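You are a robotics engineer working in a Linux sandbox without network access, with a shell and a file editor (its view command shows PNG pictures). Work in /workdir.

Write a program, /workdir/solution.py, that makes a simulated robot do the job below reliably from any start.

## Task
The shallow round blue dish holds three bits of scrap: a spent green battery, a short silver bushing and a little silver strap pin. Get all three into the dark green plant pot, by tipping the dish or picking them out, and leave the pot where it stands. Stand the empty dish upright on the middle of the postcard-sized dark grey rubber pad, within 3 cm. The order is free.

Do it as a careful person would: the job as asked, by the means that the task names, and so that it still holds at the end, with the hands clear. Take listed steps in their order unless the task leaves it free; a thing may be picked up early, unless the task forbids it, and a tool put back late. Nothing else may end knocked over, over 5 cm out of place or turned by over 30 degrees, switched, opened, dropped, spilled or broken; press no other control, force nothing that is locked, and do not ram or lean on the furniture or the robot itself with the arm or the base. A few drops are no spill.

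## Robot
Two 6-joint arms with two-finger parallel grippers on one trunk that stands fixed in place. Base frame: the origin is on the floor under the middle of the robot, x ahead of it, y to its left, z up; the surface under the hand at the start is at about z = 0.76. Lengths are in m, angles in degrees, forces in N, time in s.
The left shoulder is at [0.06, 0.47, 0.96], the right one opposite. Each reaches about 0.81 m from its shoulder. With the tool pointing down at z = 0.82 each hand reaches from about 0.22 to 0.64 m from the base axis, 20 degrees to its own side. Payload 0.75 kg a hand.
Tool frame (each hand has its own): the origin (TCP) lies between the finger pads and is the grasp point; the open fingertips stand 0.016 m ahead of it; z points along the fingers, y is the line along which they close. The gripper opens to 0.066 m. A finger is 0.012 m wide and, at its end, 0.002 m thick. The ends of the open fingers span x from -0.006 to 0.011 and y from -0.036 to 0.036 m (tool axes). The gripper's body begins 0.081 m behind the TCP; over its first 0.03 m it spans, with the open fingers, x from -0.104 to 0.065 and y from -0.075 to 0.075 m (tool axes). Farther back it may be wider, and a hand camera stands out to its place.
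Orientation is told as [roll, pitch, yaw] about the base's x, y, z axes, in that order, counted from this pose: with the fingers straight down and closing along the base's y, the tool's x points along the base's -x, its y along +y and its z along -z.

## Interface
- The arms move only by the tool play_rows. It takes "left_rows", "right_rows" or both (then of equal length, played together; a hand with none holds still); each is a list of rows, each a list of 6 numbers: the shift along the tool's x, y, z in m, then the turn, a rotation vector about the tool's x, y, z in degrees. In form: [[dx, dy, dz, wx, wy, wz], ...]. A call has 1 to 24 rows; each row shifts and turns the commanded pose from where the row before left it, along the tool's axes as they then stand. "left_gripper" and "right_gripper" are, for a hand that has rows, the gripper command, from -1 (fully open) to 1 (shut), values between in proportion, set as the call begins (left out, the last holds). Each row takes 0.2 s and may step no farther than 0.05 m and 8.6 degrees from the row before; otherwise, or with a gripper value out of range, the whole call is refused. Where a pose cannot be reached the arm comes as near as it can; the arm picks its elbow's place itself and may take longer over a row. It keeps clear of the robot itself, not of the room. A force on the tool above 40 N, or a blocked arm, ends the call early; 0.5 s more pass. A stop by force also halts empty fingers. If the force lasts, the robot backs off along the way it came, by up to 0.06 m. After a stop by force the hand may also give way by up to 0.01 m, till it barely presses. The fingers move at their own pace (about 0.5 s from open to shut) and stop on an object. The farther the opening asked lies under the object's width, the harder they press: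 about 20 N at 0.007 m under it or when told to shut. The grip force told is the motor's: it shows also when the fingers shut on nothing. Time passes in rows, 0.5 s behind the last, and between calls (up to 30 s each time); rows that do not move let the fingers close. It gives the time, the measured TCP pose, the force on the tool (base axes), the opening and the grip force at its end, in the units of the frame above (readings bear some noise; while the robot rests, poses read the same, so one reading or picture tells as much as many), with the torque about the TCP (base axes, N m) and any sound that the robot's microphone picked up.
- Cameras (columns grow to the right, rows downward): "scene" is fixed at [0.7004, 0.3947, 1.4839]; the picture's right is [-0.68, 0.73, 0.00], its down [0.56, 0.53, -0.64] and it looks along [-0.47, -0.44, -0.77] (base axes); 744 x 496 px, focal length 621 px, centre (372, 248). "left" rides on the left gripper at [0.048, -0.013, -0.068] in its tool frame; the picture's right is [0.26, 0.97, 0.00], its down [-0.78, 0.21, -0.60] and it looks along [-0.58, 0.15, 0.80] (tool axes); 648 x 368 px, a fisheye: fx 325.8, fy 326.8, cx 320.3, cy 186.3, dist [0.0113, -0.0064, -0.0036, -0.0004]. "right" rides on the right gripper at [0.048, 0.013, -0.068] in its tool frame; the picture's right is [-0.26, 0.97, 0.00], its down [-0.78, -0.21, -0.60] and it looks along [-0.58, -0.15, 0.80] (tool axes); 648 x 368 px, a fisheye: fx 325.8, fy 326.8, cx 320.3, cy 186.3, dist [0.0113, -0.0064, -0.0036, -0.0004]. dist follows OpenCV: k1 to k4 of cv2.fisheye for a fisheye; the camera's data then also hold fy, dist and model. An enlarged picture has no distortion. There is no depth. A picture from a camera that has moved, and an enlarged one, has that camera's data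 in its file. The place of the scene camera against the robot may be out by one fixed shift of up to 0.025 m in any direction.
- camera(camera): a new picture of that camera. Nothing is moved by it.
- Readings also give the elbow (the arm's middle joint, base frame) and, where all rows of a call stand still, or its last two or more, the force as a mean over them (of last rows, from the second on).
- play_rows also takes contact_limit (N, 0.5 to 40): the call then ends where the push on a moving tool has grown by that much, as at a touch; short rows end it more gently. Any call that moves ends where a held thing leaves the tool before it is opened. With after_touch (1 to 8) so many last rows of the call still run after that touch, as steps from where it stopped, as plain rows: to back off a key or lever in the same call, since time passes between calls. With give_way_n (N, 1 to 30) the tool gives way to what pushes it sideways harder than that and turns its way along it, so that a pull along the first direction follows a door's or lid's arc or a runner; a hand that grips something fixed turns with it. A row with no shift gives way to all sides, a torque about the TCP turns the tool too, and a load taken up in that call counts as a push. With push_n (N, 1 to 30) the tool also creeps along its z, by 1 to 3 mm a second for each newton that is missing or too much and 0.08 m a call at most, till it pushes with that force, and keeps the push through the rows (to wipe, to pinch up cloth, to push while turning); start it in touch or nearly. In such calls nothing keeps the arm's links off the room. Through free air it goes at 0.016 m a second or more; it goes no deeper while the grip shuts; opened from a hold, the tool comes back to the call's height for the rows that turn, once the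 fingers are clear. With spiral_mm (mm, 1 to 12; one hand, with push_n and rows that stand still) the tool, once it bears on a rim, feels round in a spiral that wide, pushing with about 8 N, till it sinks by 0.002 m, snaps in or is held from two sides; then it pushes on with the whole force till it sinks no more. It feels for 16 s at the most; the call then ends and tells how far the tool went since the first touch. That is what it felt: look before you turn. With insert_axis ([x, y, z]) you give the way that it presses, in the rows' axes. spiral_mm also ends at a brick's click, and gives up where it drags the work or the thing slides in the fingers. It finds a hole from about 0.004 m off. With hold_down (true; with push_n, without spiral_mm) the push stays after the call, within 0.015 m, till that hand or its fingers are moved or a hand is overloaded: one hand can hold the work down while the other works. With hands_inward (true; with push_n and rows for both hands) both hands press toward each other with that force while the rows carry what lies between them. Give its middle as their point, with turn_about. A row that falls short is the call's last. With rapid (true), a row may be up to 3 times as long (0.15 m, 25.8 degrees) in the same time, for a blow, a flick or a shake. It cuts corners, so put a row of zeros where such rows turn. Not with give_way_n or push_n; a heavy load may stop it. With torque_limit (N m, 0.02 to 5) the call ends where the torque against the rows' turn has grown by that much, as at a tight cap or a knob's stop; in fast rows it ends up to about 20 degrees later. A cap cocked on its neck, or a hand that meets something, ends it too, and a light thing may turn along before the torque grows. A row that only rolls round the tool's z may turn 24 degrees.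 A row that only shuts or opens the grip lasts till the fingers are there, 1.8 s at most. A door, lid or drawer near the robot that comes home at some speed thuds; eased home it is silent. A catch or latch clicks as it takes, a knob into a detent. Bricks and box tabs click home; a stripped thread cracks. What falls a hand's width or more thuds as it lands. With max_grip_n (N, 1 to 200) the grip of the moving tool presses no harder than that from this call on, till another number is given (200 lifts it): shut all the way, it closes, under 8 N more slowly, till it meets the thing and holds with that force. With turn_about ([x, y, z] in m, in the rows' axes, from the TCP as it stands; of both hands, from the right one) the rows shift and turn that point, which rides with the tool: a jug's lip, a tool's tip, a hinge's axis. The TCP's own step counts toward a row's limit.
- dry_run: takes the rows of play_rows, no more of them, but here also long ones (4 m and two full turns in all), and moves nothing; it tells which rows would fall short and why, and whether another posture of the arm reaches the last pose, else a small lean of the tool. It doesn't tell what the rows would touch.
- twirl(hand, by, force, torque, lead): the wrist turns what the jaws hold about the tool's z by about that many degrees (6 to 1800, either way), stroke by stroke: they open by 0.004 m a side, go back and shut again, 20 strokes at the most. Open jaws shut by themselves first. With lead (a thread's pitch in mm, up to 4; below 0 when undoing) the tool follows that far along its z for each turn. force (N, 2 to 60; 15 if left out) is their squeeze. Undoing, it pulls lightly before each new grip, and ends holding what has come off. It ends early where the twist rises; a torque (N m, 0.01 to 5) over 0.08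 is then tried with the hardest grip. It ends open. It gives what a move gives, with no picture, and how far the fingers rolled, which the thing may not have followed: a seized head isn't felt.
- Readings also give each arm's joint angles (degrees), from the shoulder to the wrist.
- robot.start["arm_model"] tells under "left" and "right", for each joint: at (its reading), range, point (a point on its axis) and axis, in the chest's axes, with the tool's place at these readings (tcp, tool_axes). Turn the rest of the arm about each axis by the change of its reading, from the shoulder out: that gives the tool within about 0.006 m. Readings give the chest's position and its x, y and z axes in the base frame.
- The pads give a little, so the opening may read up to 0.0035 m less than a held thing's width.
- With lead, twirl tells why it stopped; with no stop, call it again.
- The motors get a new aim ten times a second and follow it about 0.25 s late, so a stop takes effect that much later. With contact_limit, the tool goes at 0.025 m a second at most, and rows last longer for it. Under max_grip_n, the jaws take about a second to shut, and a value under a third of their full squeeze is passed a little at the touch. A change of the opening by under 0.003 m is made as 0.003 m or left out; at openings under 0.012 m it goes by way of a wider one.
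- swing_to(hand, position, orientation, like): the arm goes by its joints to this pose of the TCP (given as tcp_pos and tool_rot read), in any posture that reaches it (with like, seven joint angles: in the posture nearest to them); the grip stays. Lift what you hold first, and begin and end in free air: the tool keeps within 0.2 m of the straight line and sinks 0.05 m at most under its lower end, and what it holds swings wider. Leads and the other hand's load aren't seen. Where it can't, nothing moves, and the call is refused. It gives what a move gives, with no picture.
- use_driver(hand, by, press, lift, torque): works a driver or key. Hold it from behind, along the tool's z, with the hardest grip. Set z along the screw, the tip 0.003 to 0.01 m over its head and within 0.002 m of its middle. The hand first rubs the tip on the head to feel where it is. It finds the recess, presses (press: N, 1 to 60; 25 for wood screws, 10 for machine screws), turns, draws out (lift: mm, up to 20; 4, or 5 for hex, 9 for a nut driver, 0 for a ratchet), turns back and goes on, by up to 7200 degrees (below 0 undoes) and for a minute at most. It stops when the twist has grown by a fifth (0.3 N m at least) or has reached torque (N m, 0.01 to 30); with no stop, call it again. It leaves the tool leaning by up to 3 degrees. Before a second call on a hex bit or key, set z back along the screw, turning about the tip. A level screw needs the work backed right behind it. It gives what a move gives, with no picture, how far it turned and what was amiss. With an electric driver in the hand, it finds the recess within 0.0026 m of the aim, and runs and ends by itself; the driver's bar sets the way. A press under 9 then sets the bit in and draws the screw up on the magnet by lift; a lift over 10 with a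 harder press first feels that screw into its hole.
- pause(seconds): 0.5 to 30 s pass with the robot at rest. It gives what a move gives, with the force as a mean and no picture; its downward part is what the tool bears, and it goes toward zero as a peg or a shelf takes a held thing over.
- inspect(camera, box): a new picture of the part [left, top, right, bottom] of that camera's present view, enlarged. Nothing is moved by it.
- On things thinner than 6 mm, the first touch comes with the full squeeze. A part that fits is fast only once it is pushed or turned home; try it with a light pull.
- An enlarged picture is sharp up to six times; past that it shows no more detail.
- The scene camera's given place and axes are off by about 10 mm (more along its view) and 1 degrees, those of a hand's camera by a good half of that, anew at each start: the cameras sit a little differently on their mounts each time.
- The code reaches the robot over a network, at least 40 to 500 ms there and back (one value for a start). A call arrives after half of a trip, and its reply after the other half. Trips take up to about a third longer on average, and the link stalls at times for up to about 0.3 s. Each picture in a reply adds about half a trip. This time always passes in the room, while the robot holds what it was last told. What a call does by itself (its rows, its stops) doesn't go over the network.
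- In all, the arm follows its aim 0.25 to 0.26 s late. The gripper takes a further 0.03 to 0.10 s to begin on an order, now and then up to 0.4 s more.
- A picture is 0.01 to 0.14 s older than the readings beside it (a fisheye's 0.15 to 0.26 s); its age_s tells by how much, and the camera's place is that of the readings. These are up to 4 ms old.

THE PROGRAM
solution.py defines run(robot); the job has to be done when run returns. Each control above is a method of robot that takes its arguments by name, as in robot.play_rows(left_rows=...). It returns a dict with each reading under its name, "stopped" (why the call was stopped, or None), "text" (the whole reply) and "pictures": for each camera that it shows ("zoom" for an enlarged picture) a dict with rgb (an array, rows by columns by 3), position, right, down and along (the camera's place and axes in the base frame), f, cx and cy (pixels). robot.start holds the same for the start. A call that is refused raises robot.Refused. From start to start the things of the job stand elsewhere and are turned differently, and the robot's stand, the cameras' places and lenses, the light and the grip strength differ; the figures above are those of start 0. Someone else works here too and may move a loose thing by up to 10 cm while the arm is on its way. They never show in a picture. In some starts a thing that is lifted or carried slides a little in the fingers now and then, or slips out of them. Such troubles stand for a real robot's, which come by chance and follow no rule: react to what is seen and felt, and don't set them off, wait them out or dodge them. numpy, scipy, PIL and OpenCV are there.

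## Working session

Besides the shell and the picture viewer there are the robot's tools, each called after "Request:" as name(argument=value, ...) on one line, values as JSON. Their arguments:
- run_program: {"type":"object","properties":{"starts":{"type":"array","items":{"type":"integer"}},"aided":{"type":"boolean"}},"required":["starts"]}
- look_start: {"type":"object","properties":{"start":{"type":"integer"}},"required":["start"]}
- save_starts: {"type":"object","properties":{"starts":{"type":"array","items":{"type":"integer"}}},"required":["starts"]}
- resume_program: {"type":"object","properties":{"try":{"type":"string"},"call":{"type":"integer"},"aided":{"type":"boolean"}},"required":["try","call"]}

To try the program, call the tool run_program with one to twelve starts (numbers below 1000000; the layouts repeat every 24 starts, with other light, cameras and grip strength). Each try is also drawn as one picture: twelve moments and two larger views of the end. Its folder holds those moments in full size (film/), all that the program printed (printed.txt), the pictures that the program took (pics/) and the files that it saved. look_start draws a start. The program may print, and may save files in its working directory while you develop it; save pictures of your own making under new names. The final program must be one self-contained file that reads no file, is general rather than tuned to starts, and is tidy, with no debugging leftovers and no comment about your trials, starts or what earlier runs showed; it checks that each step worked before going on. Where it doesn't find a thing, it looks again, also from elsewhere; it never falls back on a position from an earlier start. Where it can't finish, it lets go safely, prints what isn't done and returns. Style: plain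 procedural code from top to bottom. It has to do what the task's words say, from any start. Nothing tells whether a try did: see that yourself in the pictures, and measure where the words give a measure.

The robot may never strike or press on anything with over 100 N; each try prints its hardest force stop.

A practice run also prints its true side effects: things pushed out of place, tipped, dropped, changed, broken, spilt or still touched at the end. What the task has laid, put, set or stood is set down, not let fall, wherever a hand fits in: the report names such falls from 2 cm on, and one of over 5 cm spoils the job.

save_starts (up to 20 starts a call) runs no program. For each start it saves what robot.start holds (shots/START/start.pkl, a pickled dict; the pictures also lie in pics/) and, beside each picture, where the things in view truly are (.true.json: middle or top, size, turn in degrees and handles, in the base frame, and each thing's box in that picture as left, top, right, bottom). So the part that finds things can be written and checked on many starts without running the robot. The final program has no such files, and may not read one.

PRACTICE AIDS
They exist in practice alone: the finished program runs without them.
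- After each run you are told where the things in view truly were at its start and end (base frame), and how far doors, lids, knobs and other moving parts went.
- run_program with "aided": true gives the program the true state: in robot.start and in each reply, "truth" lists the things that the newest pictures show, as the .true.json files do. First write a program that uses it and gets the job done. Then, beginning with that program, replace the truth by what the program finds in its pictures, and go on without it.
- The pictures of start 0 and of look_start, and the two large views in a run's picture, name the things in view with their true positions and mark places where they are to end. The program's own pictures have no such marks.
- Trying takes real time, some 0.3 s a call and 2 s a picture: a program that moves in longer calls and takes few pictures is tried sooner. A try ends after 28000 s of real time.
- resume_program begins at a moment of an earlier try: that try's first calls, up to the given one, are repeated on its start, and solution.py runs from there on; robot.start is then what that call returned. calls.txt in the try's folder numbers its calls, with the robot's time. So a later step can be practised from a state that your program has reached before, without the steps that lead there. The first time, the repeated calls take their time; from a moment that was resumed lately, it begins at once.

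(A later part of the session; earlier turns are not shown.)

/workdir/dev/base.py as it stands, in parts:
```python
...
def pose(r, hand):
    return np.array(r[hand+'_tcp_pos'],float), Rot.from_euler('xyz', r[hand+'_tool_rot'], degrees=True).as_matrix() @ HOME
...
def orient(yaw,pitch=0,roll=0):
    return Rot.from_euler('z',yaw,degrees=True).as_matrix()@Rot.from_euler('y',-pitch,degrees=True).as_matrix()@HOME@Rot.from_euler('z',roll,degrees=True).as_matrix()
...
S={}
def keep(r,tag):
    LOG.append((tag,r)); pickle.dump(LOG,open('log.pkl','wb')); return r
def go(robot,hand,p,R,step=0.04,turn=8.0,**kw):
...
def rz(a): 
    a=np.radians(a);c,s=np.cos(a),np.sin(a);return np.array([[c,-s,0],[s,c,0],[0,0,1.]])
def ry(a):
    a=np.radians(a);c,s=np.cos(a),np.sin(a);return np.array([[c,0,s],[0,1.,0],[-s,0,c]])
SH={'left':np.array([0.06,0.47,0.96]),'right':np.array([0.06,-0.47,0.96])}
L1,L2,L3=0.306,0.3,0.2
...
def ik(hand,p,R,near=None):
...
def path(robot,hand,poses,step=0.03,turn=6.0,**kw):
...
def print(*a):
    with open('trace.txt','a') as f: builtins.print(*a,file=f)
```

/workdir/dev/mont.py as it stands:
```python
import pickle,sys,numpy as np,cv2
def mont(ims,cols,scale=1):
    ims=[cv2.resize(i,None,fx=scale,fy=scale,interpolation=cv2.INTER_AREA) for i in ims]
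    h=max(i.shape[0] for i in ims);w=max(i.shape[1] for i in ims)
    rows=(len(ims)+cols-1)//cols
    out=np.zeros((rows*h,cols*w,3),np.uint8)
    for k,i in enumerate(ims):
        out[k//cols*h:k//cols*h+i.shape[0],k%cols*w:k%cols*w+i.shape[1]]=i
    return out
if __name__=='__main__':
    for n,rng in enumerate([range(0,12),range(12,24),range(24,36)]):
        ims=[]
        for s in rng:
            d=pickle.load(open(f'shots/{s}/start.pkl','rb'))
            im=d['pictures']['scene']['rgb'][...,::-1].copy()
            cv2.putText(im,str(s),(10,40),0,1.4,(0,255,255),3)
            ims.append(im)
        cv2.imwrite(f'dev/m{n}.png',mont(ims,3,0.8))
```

View /workdir/dev/a.png

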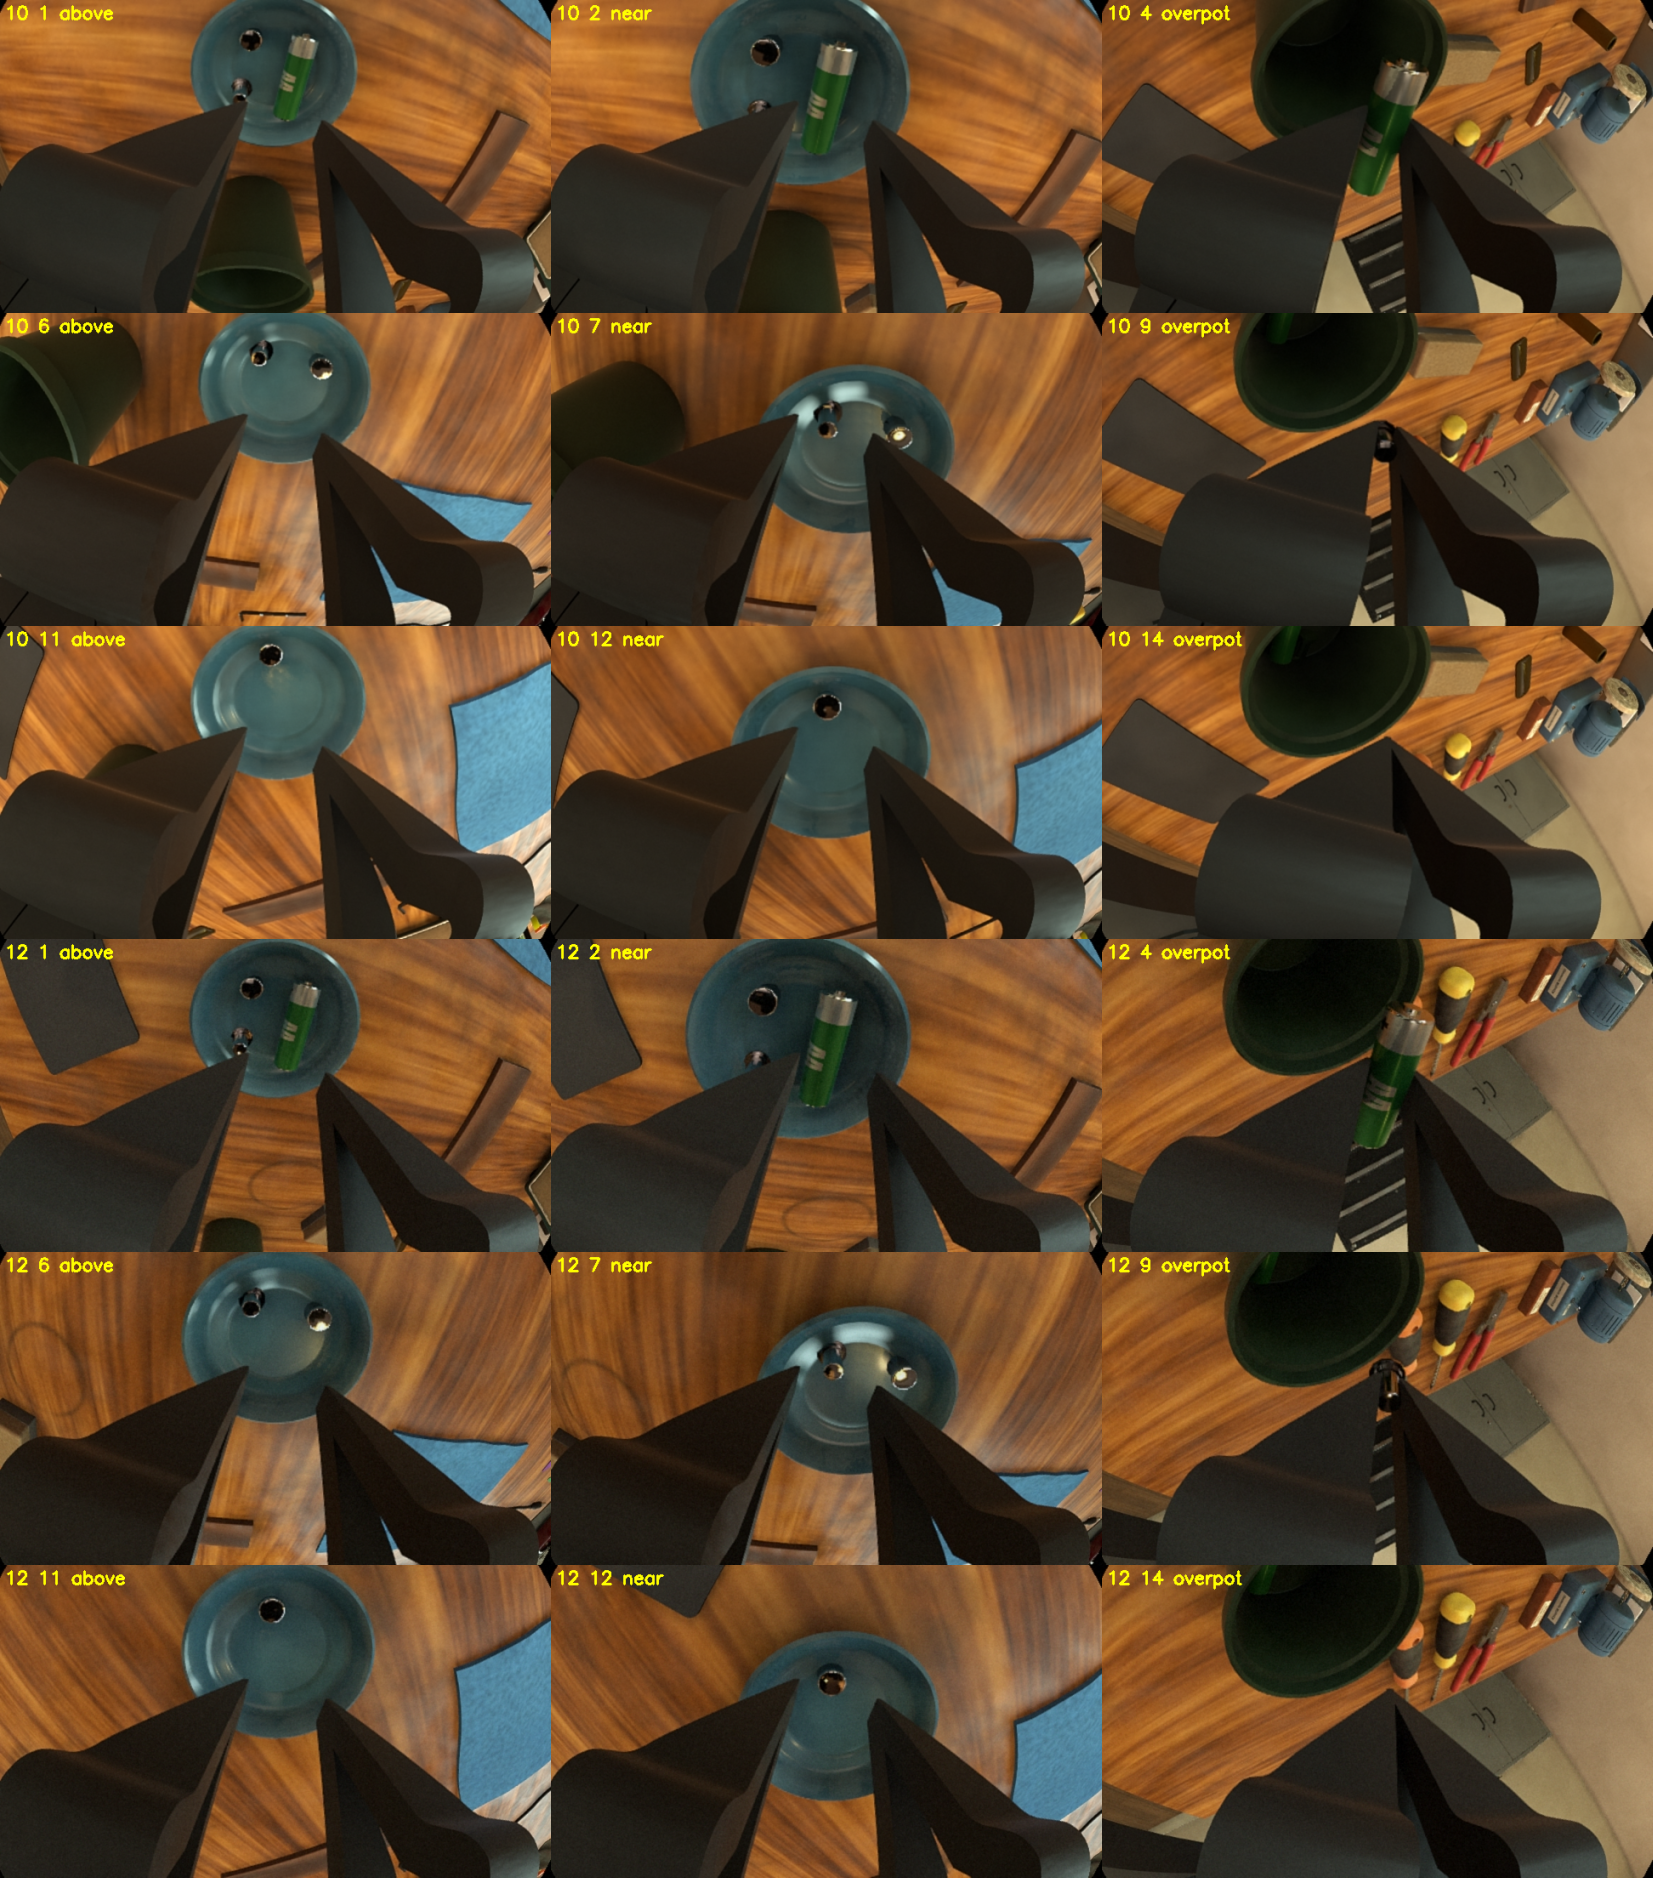

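```bash
cd /workdir; cat >> dev/base.py <<'E'
def fk(hand,q):
    s=-1 if hand=='left' else 1
    A=rz(s*q[0]);F=A@ry(q[1]+q[3]);R=F@rz(s*q[4])@ry(q[5])@rz(s*q[6])
    return SH[hand]+L1*(A@ry(q[1]+11.31))[:,2]+L2*F[:,2]+L3*R[:,2],R
E
cp dev/base.py solution.py; cat >> solution.py <<'E'
def run(robot):
    r=robot.start
    rng=np.random.default_rng(int(abs(r['left_tcp_pos'][0])*1e4))
    for h in ('left','right'): S[h]=pose(r,h)
    go(robot,'right',[0.33,-0.33,0.93],orient(0,-10))
    go(robot,'left',[0.33,0.33,0.93],orient(0,-10))
    for g in (-1,-0.4,0.2,0.7,1):
        r=robot.play_rows(left_rows=[[0]*6]*3,right_rows=[[0]*6]*3,left_gripper=g,right_gripper=g)
        for h in ('left','right'):
            keep(dict(r,pictures=robot.camera(camera=h)['pictures']),'finger')
    robot.play_rows(left_rows=[[0]*6]*3,left_gripper=0.2)
    D=[]
    for p,R in (([0.45,0.15,0.92],orient(-40,0,130)),([0.45,0.0,0.95],orient(-50,35,150))):
        r=go(robot,'left',p,R)
        q0=ik('left',np.array(p),R,np.array(r['left_joint angles']))[0];q=q0.copy()
        for k in range(28):
            amp=[1,1,0,1,1,1,1]*rng.choice([0.3,0.8,2.0,4.0],7)*rng.normal(size=7)
            q=q+amp-0.3*(q-q0)*(rng.random()<0.5)
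            q[1]=np.clip(q[1],q0[1]-6,q0[1]+3);q[3]=np.clip(q[3],q0[3]-7,q0[3]+5)
            a=go(robot,'left',*fk('left',q))
            b=robot.pause(seconds=0.5)
            c=robot.pause(seconds=1.5) if k%4==0 else b
            D.append((q.copy(),a,b,c))
    pickle.dump(D,open('joints.pkl','wb'))
E
```

```text
(no output)
```

Request:
run_program(starts=[0,1,3])

```text
start 0: the program ran to its end; ended at 210 s after 146 calls; force stops 0; side effects: none; picture: runs/007_start0/film.png
truly, at the start (base frame, m): aa battery middle [0.512, 0.18, 0.774], turned -90.0 degrees; plant pot middle [0.47, -0.097, 0.803], turned 5.0 degrees; tuner bushing middle [0.484, 0.164, 0.775], turned -90.0 degrees; strap pin middle [0.484, 0.196, 0.772], turned -90.0 degrees; pick dish middle [0.5, 0.18, 0.772], turned -90.0 degrees; parts pad middle [0.288, 0.084, 0.761], turned 107.0 degrees; sanding block middle [0.62, -0.03, 0.773], turned -20.0 degrees; cross screwdriver middle [0.6, -0.26, 0.775], turned -82.0 degrees; flat screwdriver middle [0.655, -0.26, 0.775], turned -86.0 degrees
truly, at the end (base frame, m): aa battery middle [0.512, 0.18, 0.774], turned -90.0 degrees; plant pot middle [0.47, -0.097, 0.803], turned 5.0 degrees; tuner bushing middle [0.484, 0.164, 0.775], turned -90.0 degrees; strap pin middle [0.484, 0.196, 0.772], turned -90.0 degrees; pick dish middle [0.5, 0.18, 0.772], turned -90.0 degrees; parts pad middle [0.288, 0.084, 0.761], turned 107.0 degrees; sanding block middle [0.62, -0.03, 0.773], turned -20.0 degrees; cross screwdriver middle [0.6, -0.26, 0.775], turned -82.0 degrees; rosewood blank middle [0.72, 0.1, 0.763], turned -87.0 degrees; flat screwdriver middle [0.655, -0.26, 0.775], turned -86.0 degrees;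 brass control plate middle [0.76, -0.1, 0.761], turned -70.0 degrees; brass slide middle [0.83, -0.03, 0.79], turned -90.0 degrees; pliers middle [0.738, -0.28, 0.768], turned 85.0 degrees

start 1: the program ran to its end; ended at 176 s after 146 calls; force stops 0; side effects: none; picture: runs/007_start1/film.png
truly, at the start (base frame, m): aa battery middle [0.512, 0.18, 0.774], turned -90.0 degrees; plant pot middle [0.498, -0.026, 0.803], turned -157.0 degrees; tuner bushing middle [0.484, 0.164, 0.775], turned -90.0 degrees; strap pin middle [0.484, 0.196, 0.772], turned -90.0 degrees; pick dish middle [0.5, 0.18, 0.772], turned -90.0 degrees; parts pad middle [0.299, 0.034, 0.761], turned 120.0 degrees; sanding block middle [0.62, -0.03, 0.773], turned -20.0 degrees
truly, at the end (base frame, m): aa battery middle [0.512, 0.18, 0.774], turned -90.0 degrees; plant pot middle [0.498, -0.026, 0.803], turned -157.0 degrees; tuner bushing middle [0.484, 0.164, 0.775], turned -90.0 degrees; strap pin middle [0.484, 0.196, 0.772], turned -90.0 degrees; pick dish middle [0.5, 0.18, 0.772], turned -90.0 degrees; parts pad middle [0.299, 0.034, 0.761], turned 120.0 degrees; sanding block middle [0.62, -0.03, 0.773], turned -20.0 degrees; cross screwdriver middle [0.6, -0.26, 0.775], turned -82.0 degrees; rosewood blank middle [0.72, 0.1, 0.763], turned -87.0 degrees; flat screwdriver middle [0.655, -0.26, 0.775], turned -86.0 degrees; brass control plate middle [0.76, -0.1, 0.761], turned -70.0 degrees; brass slide middle [0.83, -0.03, 0.79], turned -90.0 degrees; buffing cloth middle [0.653, 0.378, 0.763], its own corners [[0.546, 0.474, 0.763], [0.554, 0.278, 0.763], [0.753, 0.285, 0.763], [0.745, 0.482, 0.763]], 100% lying open; pliers middle [0.738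, -0.28, 0.768], turned 85.0 degrees

start 3: the program ran to its end; ended at 155 s after 146 calls; force stops 0; side effects: none; picture: runs/007_start3/film.png
truly, at the start (base frame, m): aa battery middle [0.512, 0.18, 0.774], turned -90.0 degrees; plant pot middle [0.405, -0.093, 0.803], turned 51.0 degrees; tuner bushing middle [0.484, 0.164, 0.775], turned -90.0 degrees; strap pin middle [0.484, 0.196, 0.772], turned -90.0 degrees; pick dish middle [0.5, 0.18, 0.772], turned -90.0 degrees; parts pad middle [0.316, 0.192, 0.761], turned 178.0 degrees; sanding block middle [0.62, -0.03, 0.773], turned -20.0 degrees
truly, at the end (base frame, m): aa battery middle [0.512, 0.18, 0.774], turned -90.0 degrees; plant pot middle [0.405, -0.093, 0.803], turned 51.0 degrees; tuner bushing middle [0.484, 0.164, 0.775], turned -90.0 degrees; strap pin middle [0.484, 0.196, 0.772], turned -90.0 degrees; pick dish middle [0.5, 0.18, 0.772], turned -90.0 degrees; parts pad middle [0.316, 0.192, 0.761], turned 178.0 degrees; sanding block middle [0.62, -0.03, 0.773], turned -20.0 degrees; rosewood blank middle [0.72, 0.1, 0.763], turned -87.0 degrees; cross screwdriver middle [0.6, -0.26, 0.775], turned -82.0 degrees; flat screwdriver middle [0.655, -0.26, 0.775], turned -86.0 degrees; brass control plate middle [0.76, -0.1, 0.761], turned -70.0 degrees; brass slide middle [0.83, -0.03, 0.79], turned -90.0 degrees; buffing cloth middle [0.653, 0.378, 0.763], its own corners [[0.546, 0.475, 0.763], [0.554, 0.278, 0.763], [0.753, 0.285, 0.763], [0.745, 0.482, 0.763]], 100% lying open; pliers middle [0.738, -0.28, 0.768], turned 85.0 degrees; hex key middle [0.83, 0.24, 0.762], turned -80.0 degrees
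```

```bash
cd /workdir; python3 -c "import matplotlib; print(matplotlib.__version__)"; cat > dev/j1.py <<'E'
import pickle,numpy as np,cv2
W=280;H=220
out=np.full((3*H,6*W,3),255,np.uint8)
for i,s in enumerate((0,1,3)):
    D=pickle.load(open(f'runs/007_start{s}/joints.pkl','rb'))
    q=np.array([d[0] for d in D]);a,b,c=[np.array([d[k]['left_joint angles'] for d in D]) for k in (1,2,3)]
    print(s,'creep a->b rms',np.sqrt(((a-b)**2).mean(0)).round(2),'b->c',np.sqrt(((c-b)[::4]**2).mean(0)).round(2))
    for n,j in enumerate((0,1,3,4,5,6)):
        o=out[i*H:(i+1)*H,n*W:(n+1)*W]
        for g in range(-6,7): cv2.line(o,(W//2+g*22,0),(W//2+g*22,H),(0,0,0) if g==0 else (225,225,225))
        for g in range(-4,5): cv2.line(o,(0,H//2+g*28),(W,H//2+g*28),(0,0,0) if g==0 else (225,225,225))
        cv2.putText(o,f's{s} q{j+1}',(3,15),0,0.5,(0,0,0));cv2.rectangle(o,(0,0),(W-1,H-1),(0,150,0))
        for k in range(1,len(D)):
            if k==28: continue
            x=b[k,j]-c[k-1,j];y=q[k,j]-b[k,j]
            cv2.circle(o,(int(W/2+np.clip(x,-6,6)*22),int(H/2-y*28)),2,(255,0,0) if k<28 else (0,0,255),-1)
cv2.imwrite('dev/a.png',out)
E
python3 dev/j1.py
```

```text
0 creep a->b rms [0.07 0.07 0.   0.17 0.11 0.18 0.12] b->c [0.06 0.06 0.   0.1  0.03 0.05 0.08]
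1 creep a->b rms [0.05 0.07 0.   0.15 0.13 0.15 0.14] b->c [0.06 0.08 0.   0.11 0.04 0.05 0.  ]
3 creep a->b rms [0.07 0.09 0.   0.14 0.12 0.14 0.08] b->c [0.05 0.05 0.   0.06 0.   0.05 0.03]Traceback (most recent call last):
  File "<string>", line 1, in <module>
    import matplotlib; print(matplotlib.__version__)
    ^^^^^^^^^^^^^^^^^
ModuleNotFoundError: No module named 'matplotlib'
```

View /workdir/dev/a.png

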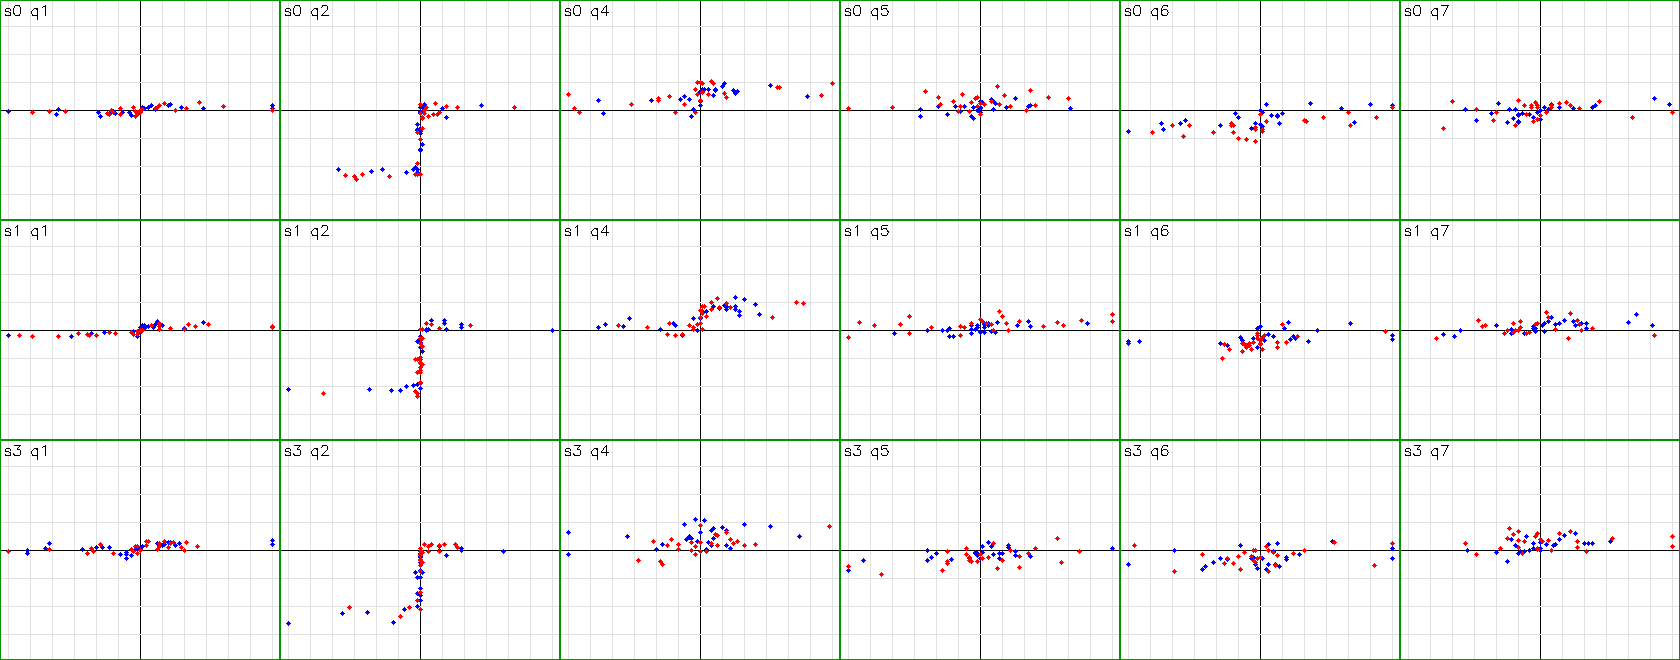

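```bash
cd /workdir; cat > dev/f1.py <<'E'
import sys,pickle,cv2,numpy as np
sys.path.insert(0,'dev')
from mont import mont
L=pickle.load(open('runs/007_start1/log.pkl','rb'))
ims=[]
for k in (0,1,4,5):
    r=L[k][1];p=list(r['pictures'].values())[0]
    im=(255*(p['rgb'][...,::-1]/255.)**0.6).astype(np.uint8)
    im=cv2.resize(im,None,fx=1.5,fy=1.5,interpolation=cv2.INTER_CUBIC)
    for x in range(0,648,50): cv2.line(im,(int(x*1.5),0),(int(x*1.5),12),(0,255,255));cv2.putText(im,str(x),(int(x*1.5)+2,22),0,0.4,(255,0,0))
    for y in range(0,368,50): cv2.line(im,(0,int(y*1.5)),(12,int(y*1.5)),(0,255,255));cv2.putText(im,str(y),(14,int(y*1.5)+4),0,0.4,(0,255,255))
    ims.append(im);print(r['left_grip_width'])
cv2.imwrite('dev/a.png',mont(ims,2,1))
E
python3 dev/f1.py
```

```text
0.0659
0.0659
0.026
0.026
```

View /workdir/dev/a.png

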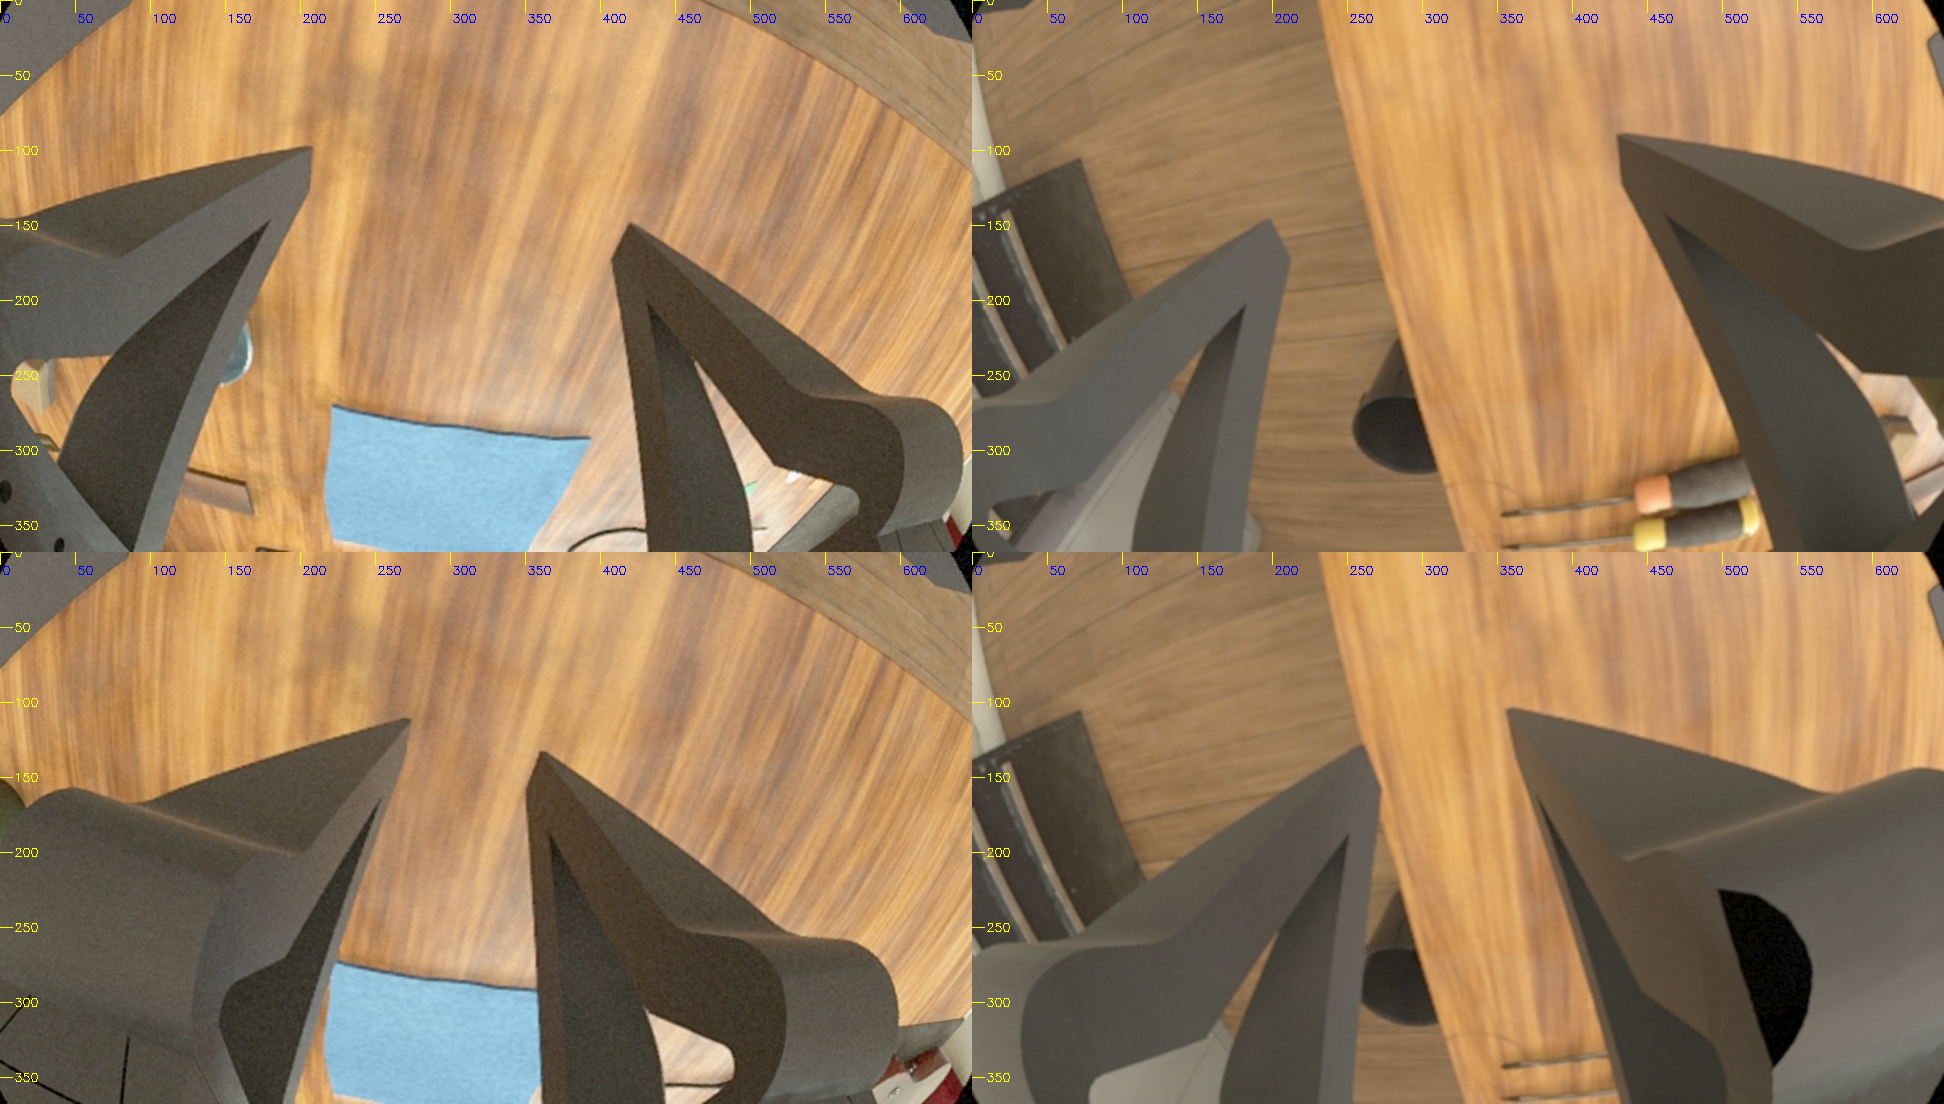

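```bash
cd /workdir; cat > dev/vis.py <<'E'
import numpy as np, cv2
from scipy.optimize import least_squares
from scipy.spatial.transform import Rotation
from scipy.ndimage import map_coordinates, gaussian_filter1d
def axes_of(pic): return np.array([pic['right'],pic['down'],pic['along']],float)
def project(pic,P):
    c=(np.asarray(P,float)-pic['position'])@axes_of(pic).T
    r=np.hypot(c[...,0],c[...,1])+1e-12
    if pic.get('model')=='fisheye':
        t=np.arctan2(r,c[...,2]);k=pic['dist'];t2=t*t
        s=t*(1+t2*(k[0]+t2*(k[1]+t2*(k[2]+t2*k[3]))))/r
    else: s=1/np.maximum(c[...,2],1e-6)
    return np.stack([pic['cx']+pic['f']*s*c[...,0],pic['cy']+pic.get('fy',pic['f'])*s*c[...,1]],-1)
def rays(pic,uv):
    uv=np.asarray(uv,float);x=(uv[...,0]-pic['cx'])/pic['f'];y=(uv[...,1]-pic['cy'])/pic.get('fy',pic['f'])
    if pic.get('model')=='fisheye':
        r=np.hypot(x,y)+1e-12;t=r;k=pic['dist']
        for _ in range(6):
            t2=t*t;t=r/(1+t2*(k[0]+t2*(k[1]+t2*(k[2]+t2*k[3]))))
        d=np.stack([x/r*np.sin(t),y/r*np.sin(t),np.cos(t)],-1)
    else: d=np.stack([x,y,np.ones_like(x)],-1)
    return d@axes_of(pic)
def sample(field,uv): return map_coordinates(field,[uv[...,1],uv[...,0]],order=1,mode='nearest')
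def find_steps(field,uv,normal,half):
    s=np.arange(-half-2,half+2.01,0.5)
    prof=sample(field,uv[:,None]+normal[:,None]*s[None,:,None])
    g=gaussian_filter1d(prof,2.0,axis=1,order=1,mode='nearest')[:,3:-3]*10;s=s[3:-3]
    k=np.argmax(g[:,1:-1],1)+1;i=np.arange(len(k));a,b,c=g[i,k-1],g[i,k],g[i,k+1]
    off=s[k]+0.5*np.clip(0.5*(a-c)/np.minimum(a-2*b+c,-1e-9),-1,1)
    return uv+normal*off[:,None],b
E
cat > dev/f2.py <<'E'
import sys,pickle;sys.path.insert(0,'dev')
from vis import *
from base import pose
from mont import mont
np.set_printoptions(suppress=True,precision=4,linewidth=150)
def tool_cam(r,h,pic):
    p,R=pose(r,h);c=dict(pic);c['position']=R.T@(pic['position']-p)
    for k in('right','down','along'):c[k]=R.T@pic[k]
    return c
sets=[]
for s in (0,1,3):
    L=pickle.load(open(f'runs/007_start{s}/log.pkl','rb'))
    for i,h in enumerate(('left','right')):
        sets.append((h,[(tool_cam(L[k][1],h,L[k][1]['pictures'][h]),L[k][1][h+'_grip_width']) for k in (i,2+i,4+i)]))
for s in range(4,40):
    r=pickle.load(open(f'shots/{s}/start.pkl','rb'))
    for h in('left','right'): sets.append((h,[(tool_cam(r,h,r['pictures'][h]),r[h+'_grip_width'])]))
def model(m): return np.array([[m[0],m[1],-0.025],[m[2],m[3],m[4]],[m[2],0,m[4]],[m[5],0,m[4]],[m[6],m[7],-0.025]])
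def outline(M,w):
    P=[];T=[];S=[];seg=[]
    for side in(-1,1):
        Q=(M+[0,w/2,0])*[1,side,1]
        for a,n,lo,hi in((0,14,0.1,0.97),(2,5,0.2,0.8),(3,12,0.05,0.8)):
            t=np.linspace(lo,hi,n)[:,None];P.append(Q[a]+t*(Q[a+1]-Q[a]));T.append(np.tile(Q[a+1]-Q[a],(n,1)));S+=[side]*n;seg+=[a]*n
    return np.vstack(P),np.vstack(T),np.array(S),np.array(seg)
def moved(c,x):
    c=dict(c);c['position']=c['position']+x[:3];R=Rotation.from_rotvec(x[3:]).as_matrix()
    for k in('right','down','along'):c[k]=R@c[k]
    return c
def obs(c,w,M,x,half):
    c=moved(c,x);P,T,S,seg=outline(M,w);uv=project(c,P);t=project(c,P+0.01*T)-uv;t/=np.linalg.norm(t,axis=1)[:,None]
    n=np.stack([t[:,1],-t[:,0]],1)*-S[:,None]
    e,g=find_steps(c['field'],uv,n,half);return e,n,(g>0.25)*1.0
def res(c,w,M,x,o):
    return ((project(moved(c,x),outline(M,w)[0])-o[0])*o[1]).sum(1)*o[2]
for h,ps in sets:
    for c,w in ps: c['field']=np.log(cv2.GaussianBlur(c['rgb'][...,0].astype(np.float32),(0,0),0.7)+20)
m=np.array([0.012,0.022,0.005,0.002,0.016,-0.004,-0.012,0]);X=np.zeros((len(sets),6));sig=np.array([.004]*3+[.01]*3)
for it,half in enumerate((30,25,12,8,5,4,3,3)):
    M=model(m);O=[]
    for k,(h,ps) in enumerate(sets):
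        o=[obs(c,w,M,X[k],half) for c,w in ps];O.append(o)
        X[k]=least_squares(lambda x:np.r_[np.concatenate([res(c,w,M,x,oo) for (c,w),oo in zip(ps,o)]),x/sig],X[k],loss='soft_l1',f_scale=1,x_scale=sig).x
    from scipy.sparse import lil_matrix
    def f(v):
        M=model(v[:8]);Y=v[8:].reshape(-1,6)
        return np.concatenate([np.r_[np.concatenate([res(c,w,M,Y[k],oo) for (c,w),oo in zip(ps,O[k])]),Y[k]/sig] for k,(h,ps) in enumerate(sets)])
    n=[len(ps)*62+6 for h,ps in sets];J=lil_matrix((sum(n),8+X.size));J[:,:8]=1;a=0
    for k,b in enumerate(n):J[a:a+b,8+6*k:14+6*k]=1;a+=b
    r=least_squares(f,np.r_[m,X.ravel()],jac_sparsity=J,loss='soft_l1',x_scale=np.r_[[.002]*8,np.tile(sig,len(sets))],max_nfev=15)
    m=r.x[:8];X=r.x[8:].reshape(-1,6);print(it,m,np.median(np.abs(r.fun)).round(2))
print(model(m));print('mean',X.mean(0),'std',X.std(0),'max',np.abs(X).max(0))
ims=[]
for k in (0,1,2,9,20,31):
    c,w=sets[k][1][-1];im=c['rgb'][...,::-1].copy()
    for u in project(moved(c,X[k]),outline(model(m),w)[0]):cv2.circle(im,tuple(np.round(u).astype(int)),1,(0,255,0),-1)
    ims.append(im)
cv2.imwrite('dev/a.png',mont(ims,3,0.9))
E
time python3 dev/f2.py
```

```text
0 [ 0.0161  0.0214  0.0068  0.0036  0.0198 -0.0024 -0.0168  0.0036] 0.42
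1 [ 0.0166  0.0185  0.0071  0.0033  0.0168 -0.0021 -0.0161  0.004 ] 0.34
2 [ 0.0164  0.0184  0.0075  0.0024  0.0159 -0.002  -0.0162  0.0039] 0.21
3 [ 0.0163  0.0181  0.0075  0.0024  0.0156 -0.002  -0.0162  0.0038] 0.17
4 [ 0.0163  0.0181  0.0075  0.0026  0.0155 -0.002  -0.0162  0.0038] 0.15
5 [ 0.0163  0.018   0.0074  0.0026  0.0155 -0.002  -0.0158  0.0036] 0.14
6 [ 0.0163  0.018   0.0074  0.0025  0.0155 -0.002  -0.0158  0.0036] 0.14
7 [ 0.0163  0.0179  0.0074  0.0025  0.0155 -0.002  -0.0158  0.0036] 0.14
[[ 0.0163  0.0179 -0.025 ]
 [ 0.0074  0.0025  0.0155]
 [ 0.0074  0.      0.0155]
 [-0.002   0.      0.0155]
 [-0.0158  0.0036 -0.025 ]]
mean [ 0.0002  0.0023  0.0011  0.0034 -0.0058  0.0199] std [0.0044 0.0079 0.0079 0.0305 0.0457 0.0798] max [0.0176 0.034  0.0274 0.1368 0.3974 0.3851]
real	1m32.775s
user	1m30.492s
sys	0m1.912s
```

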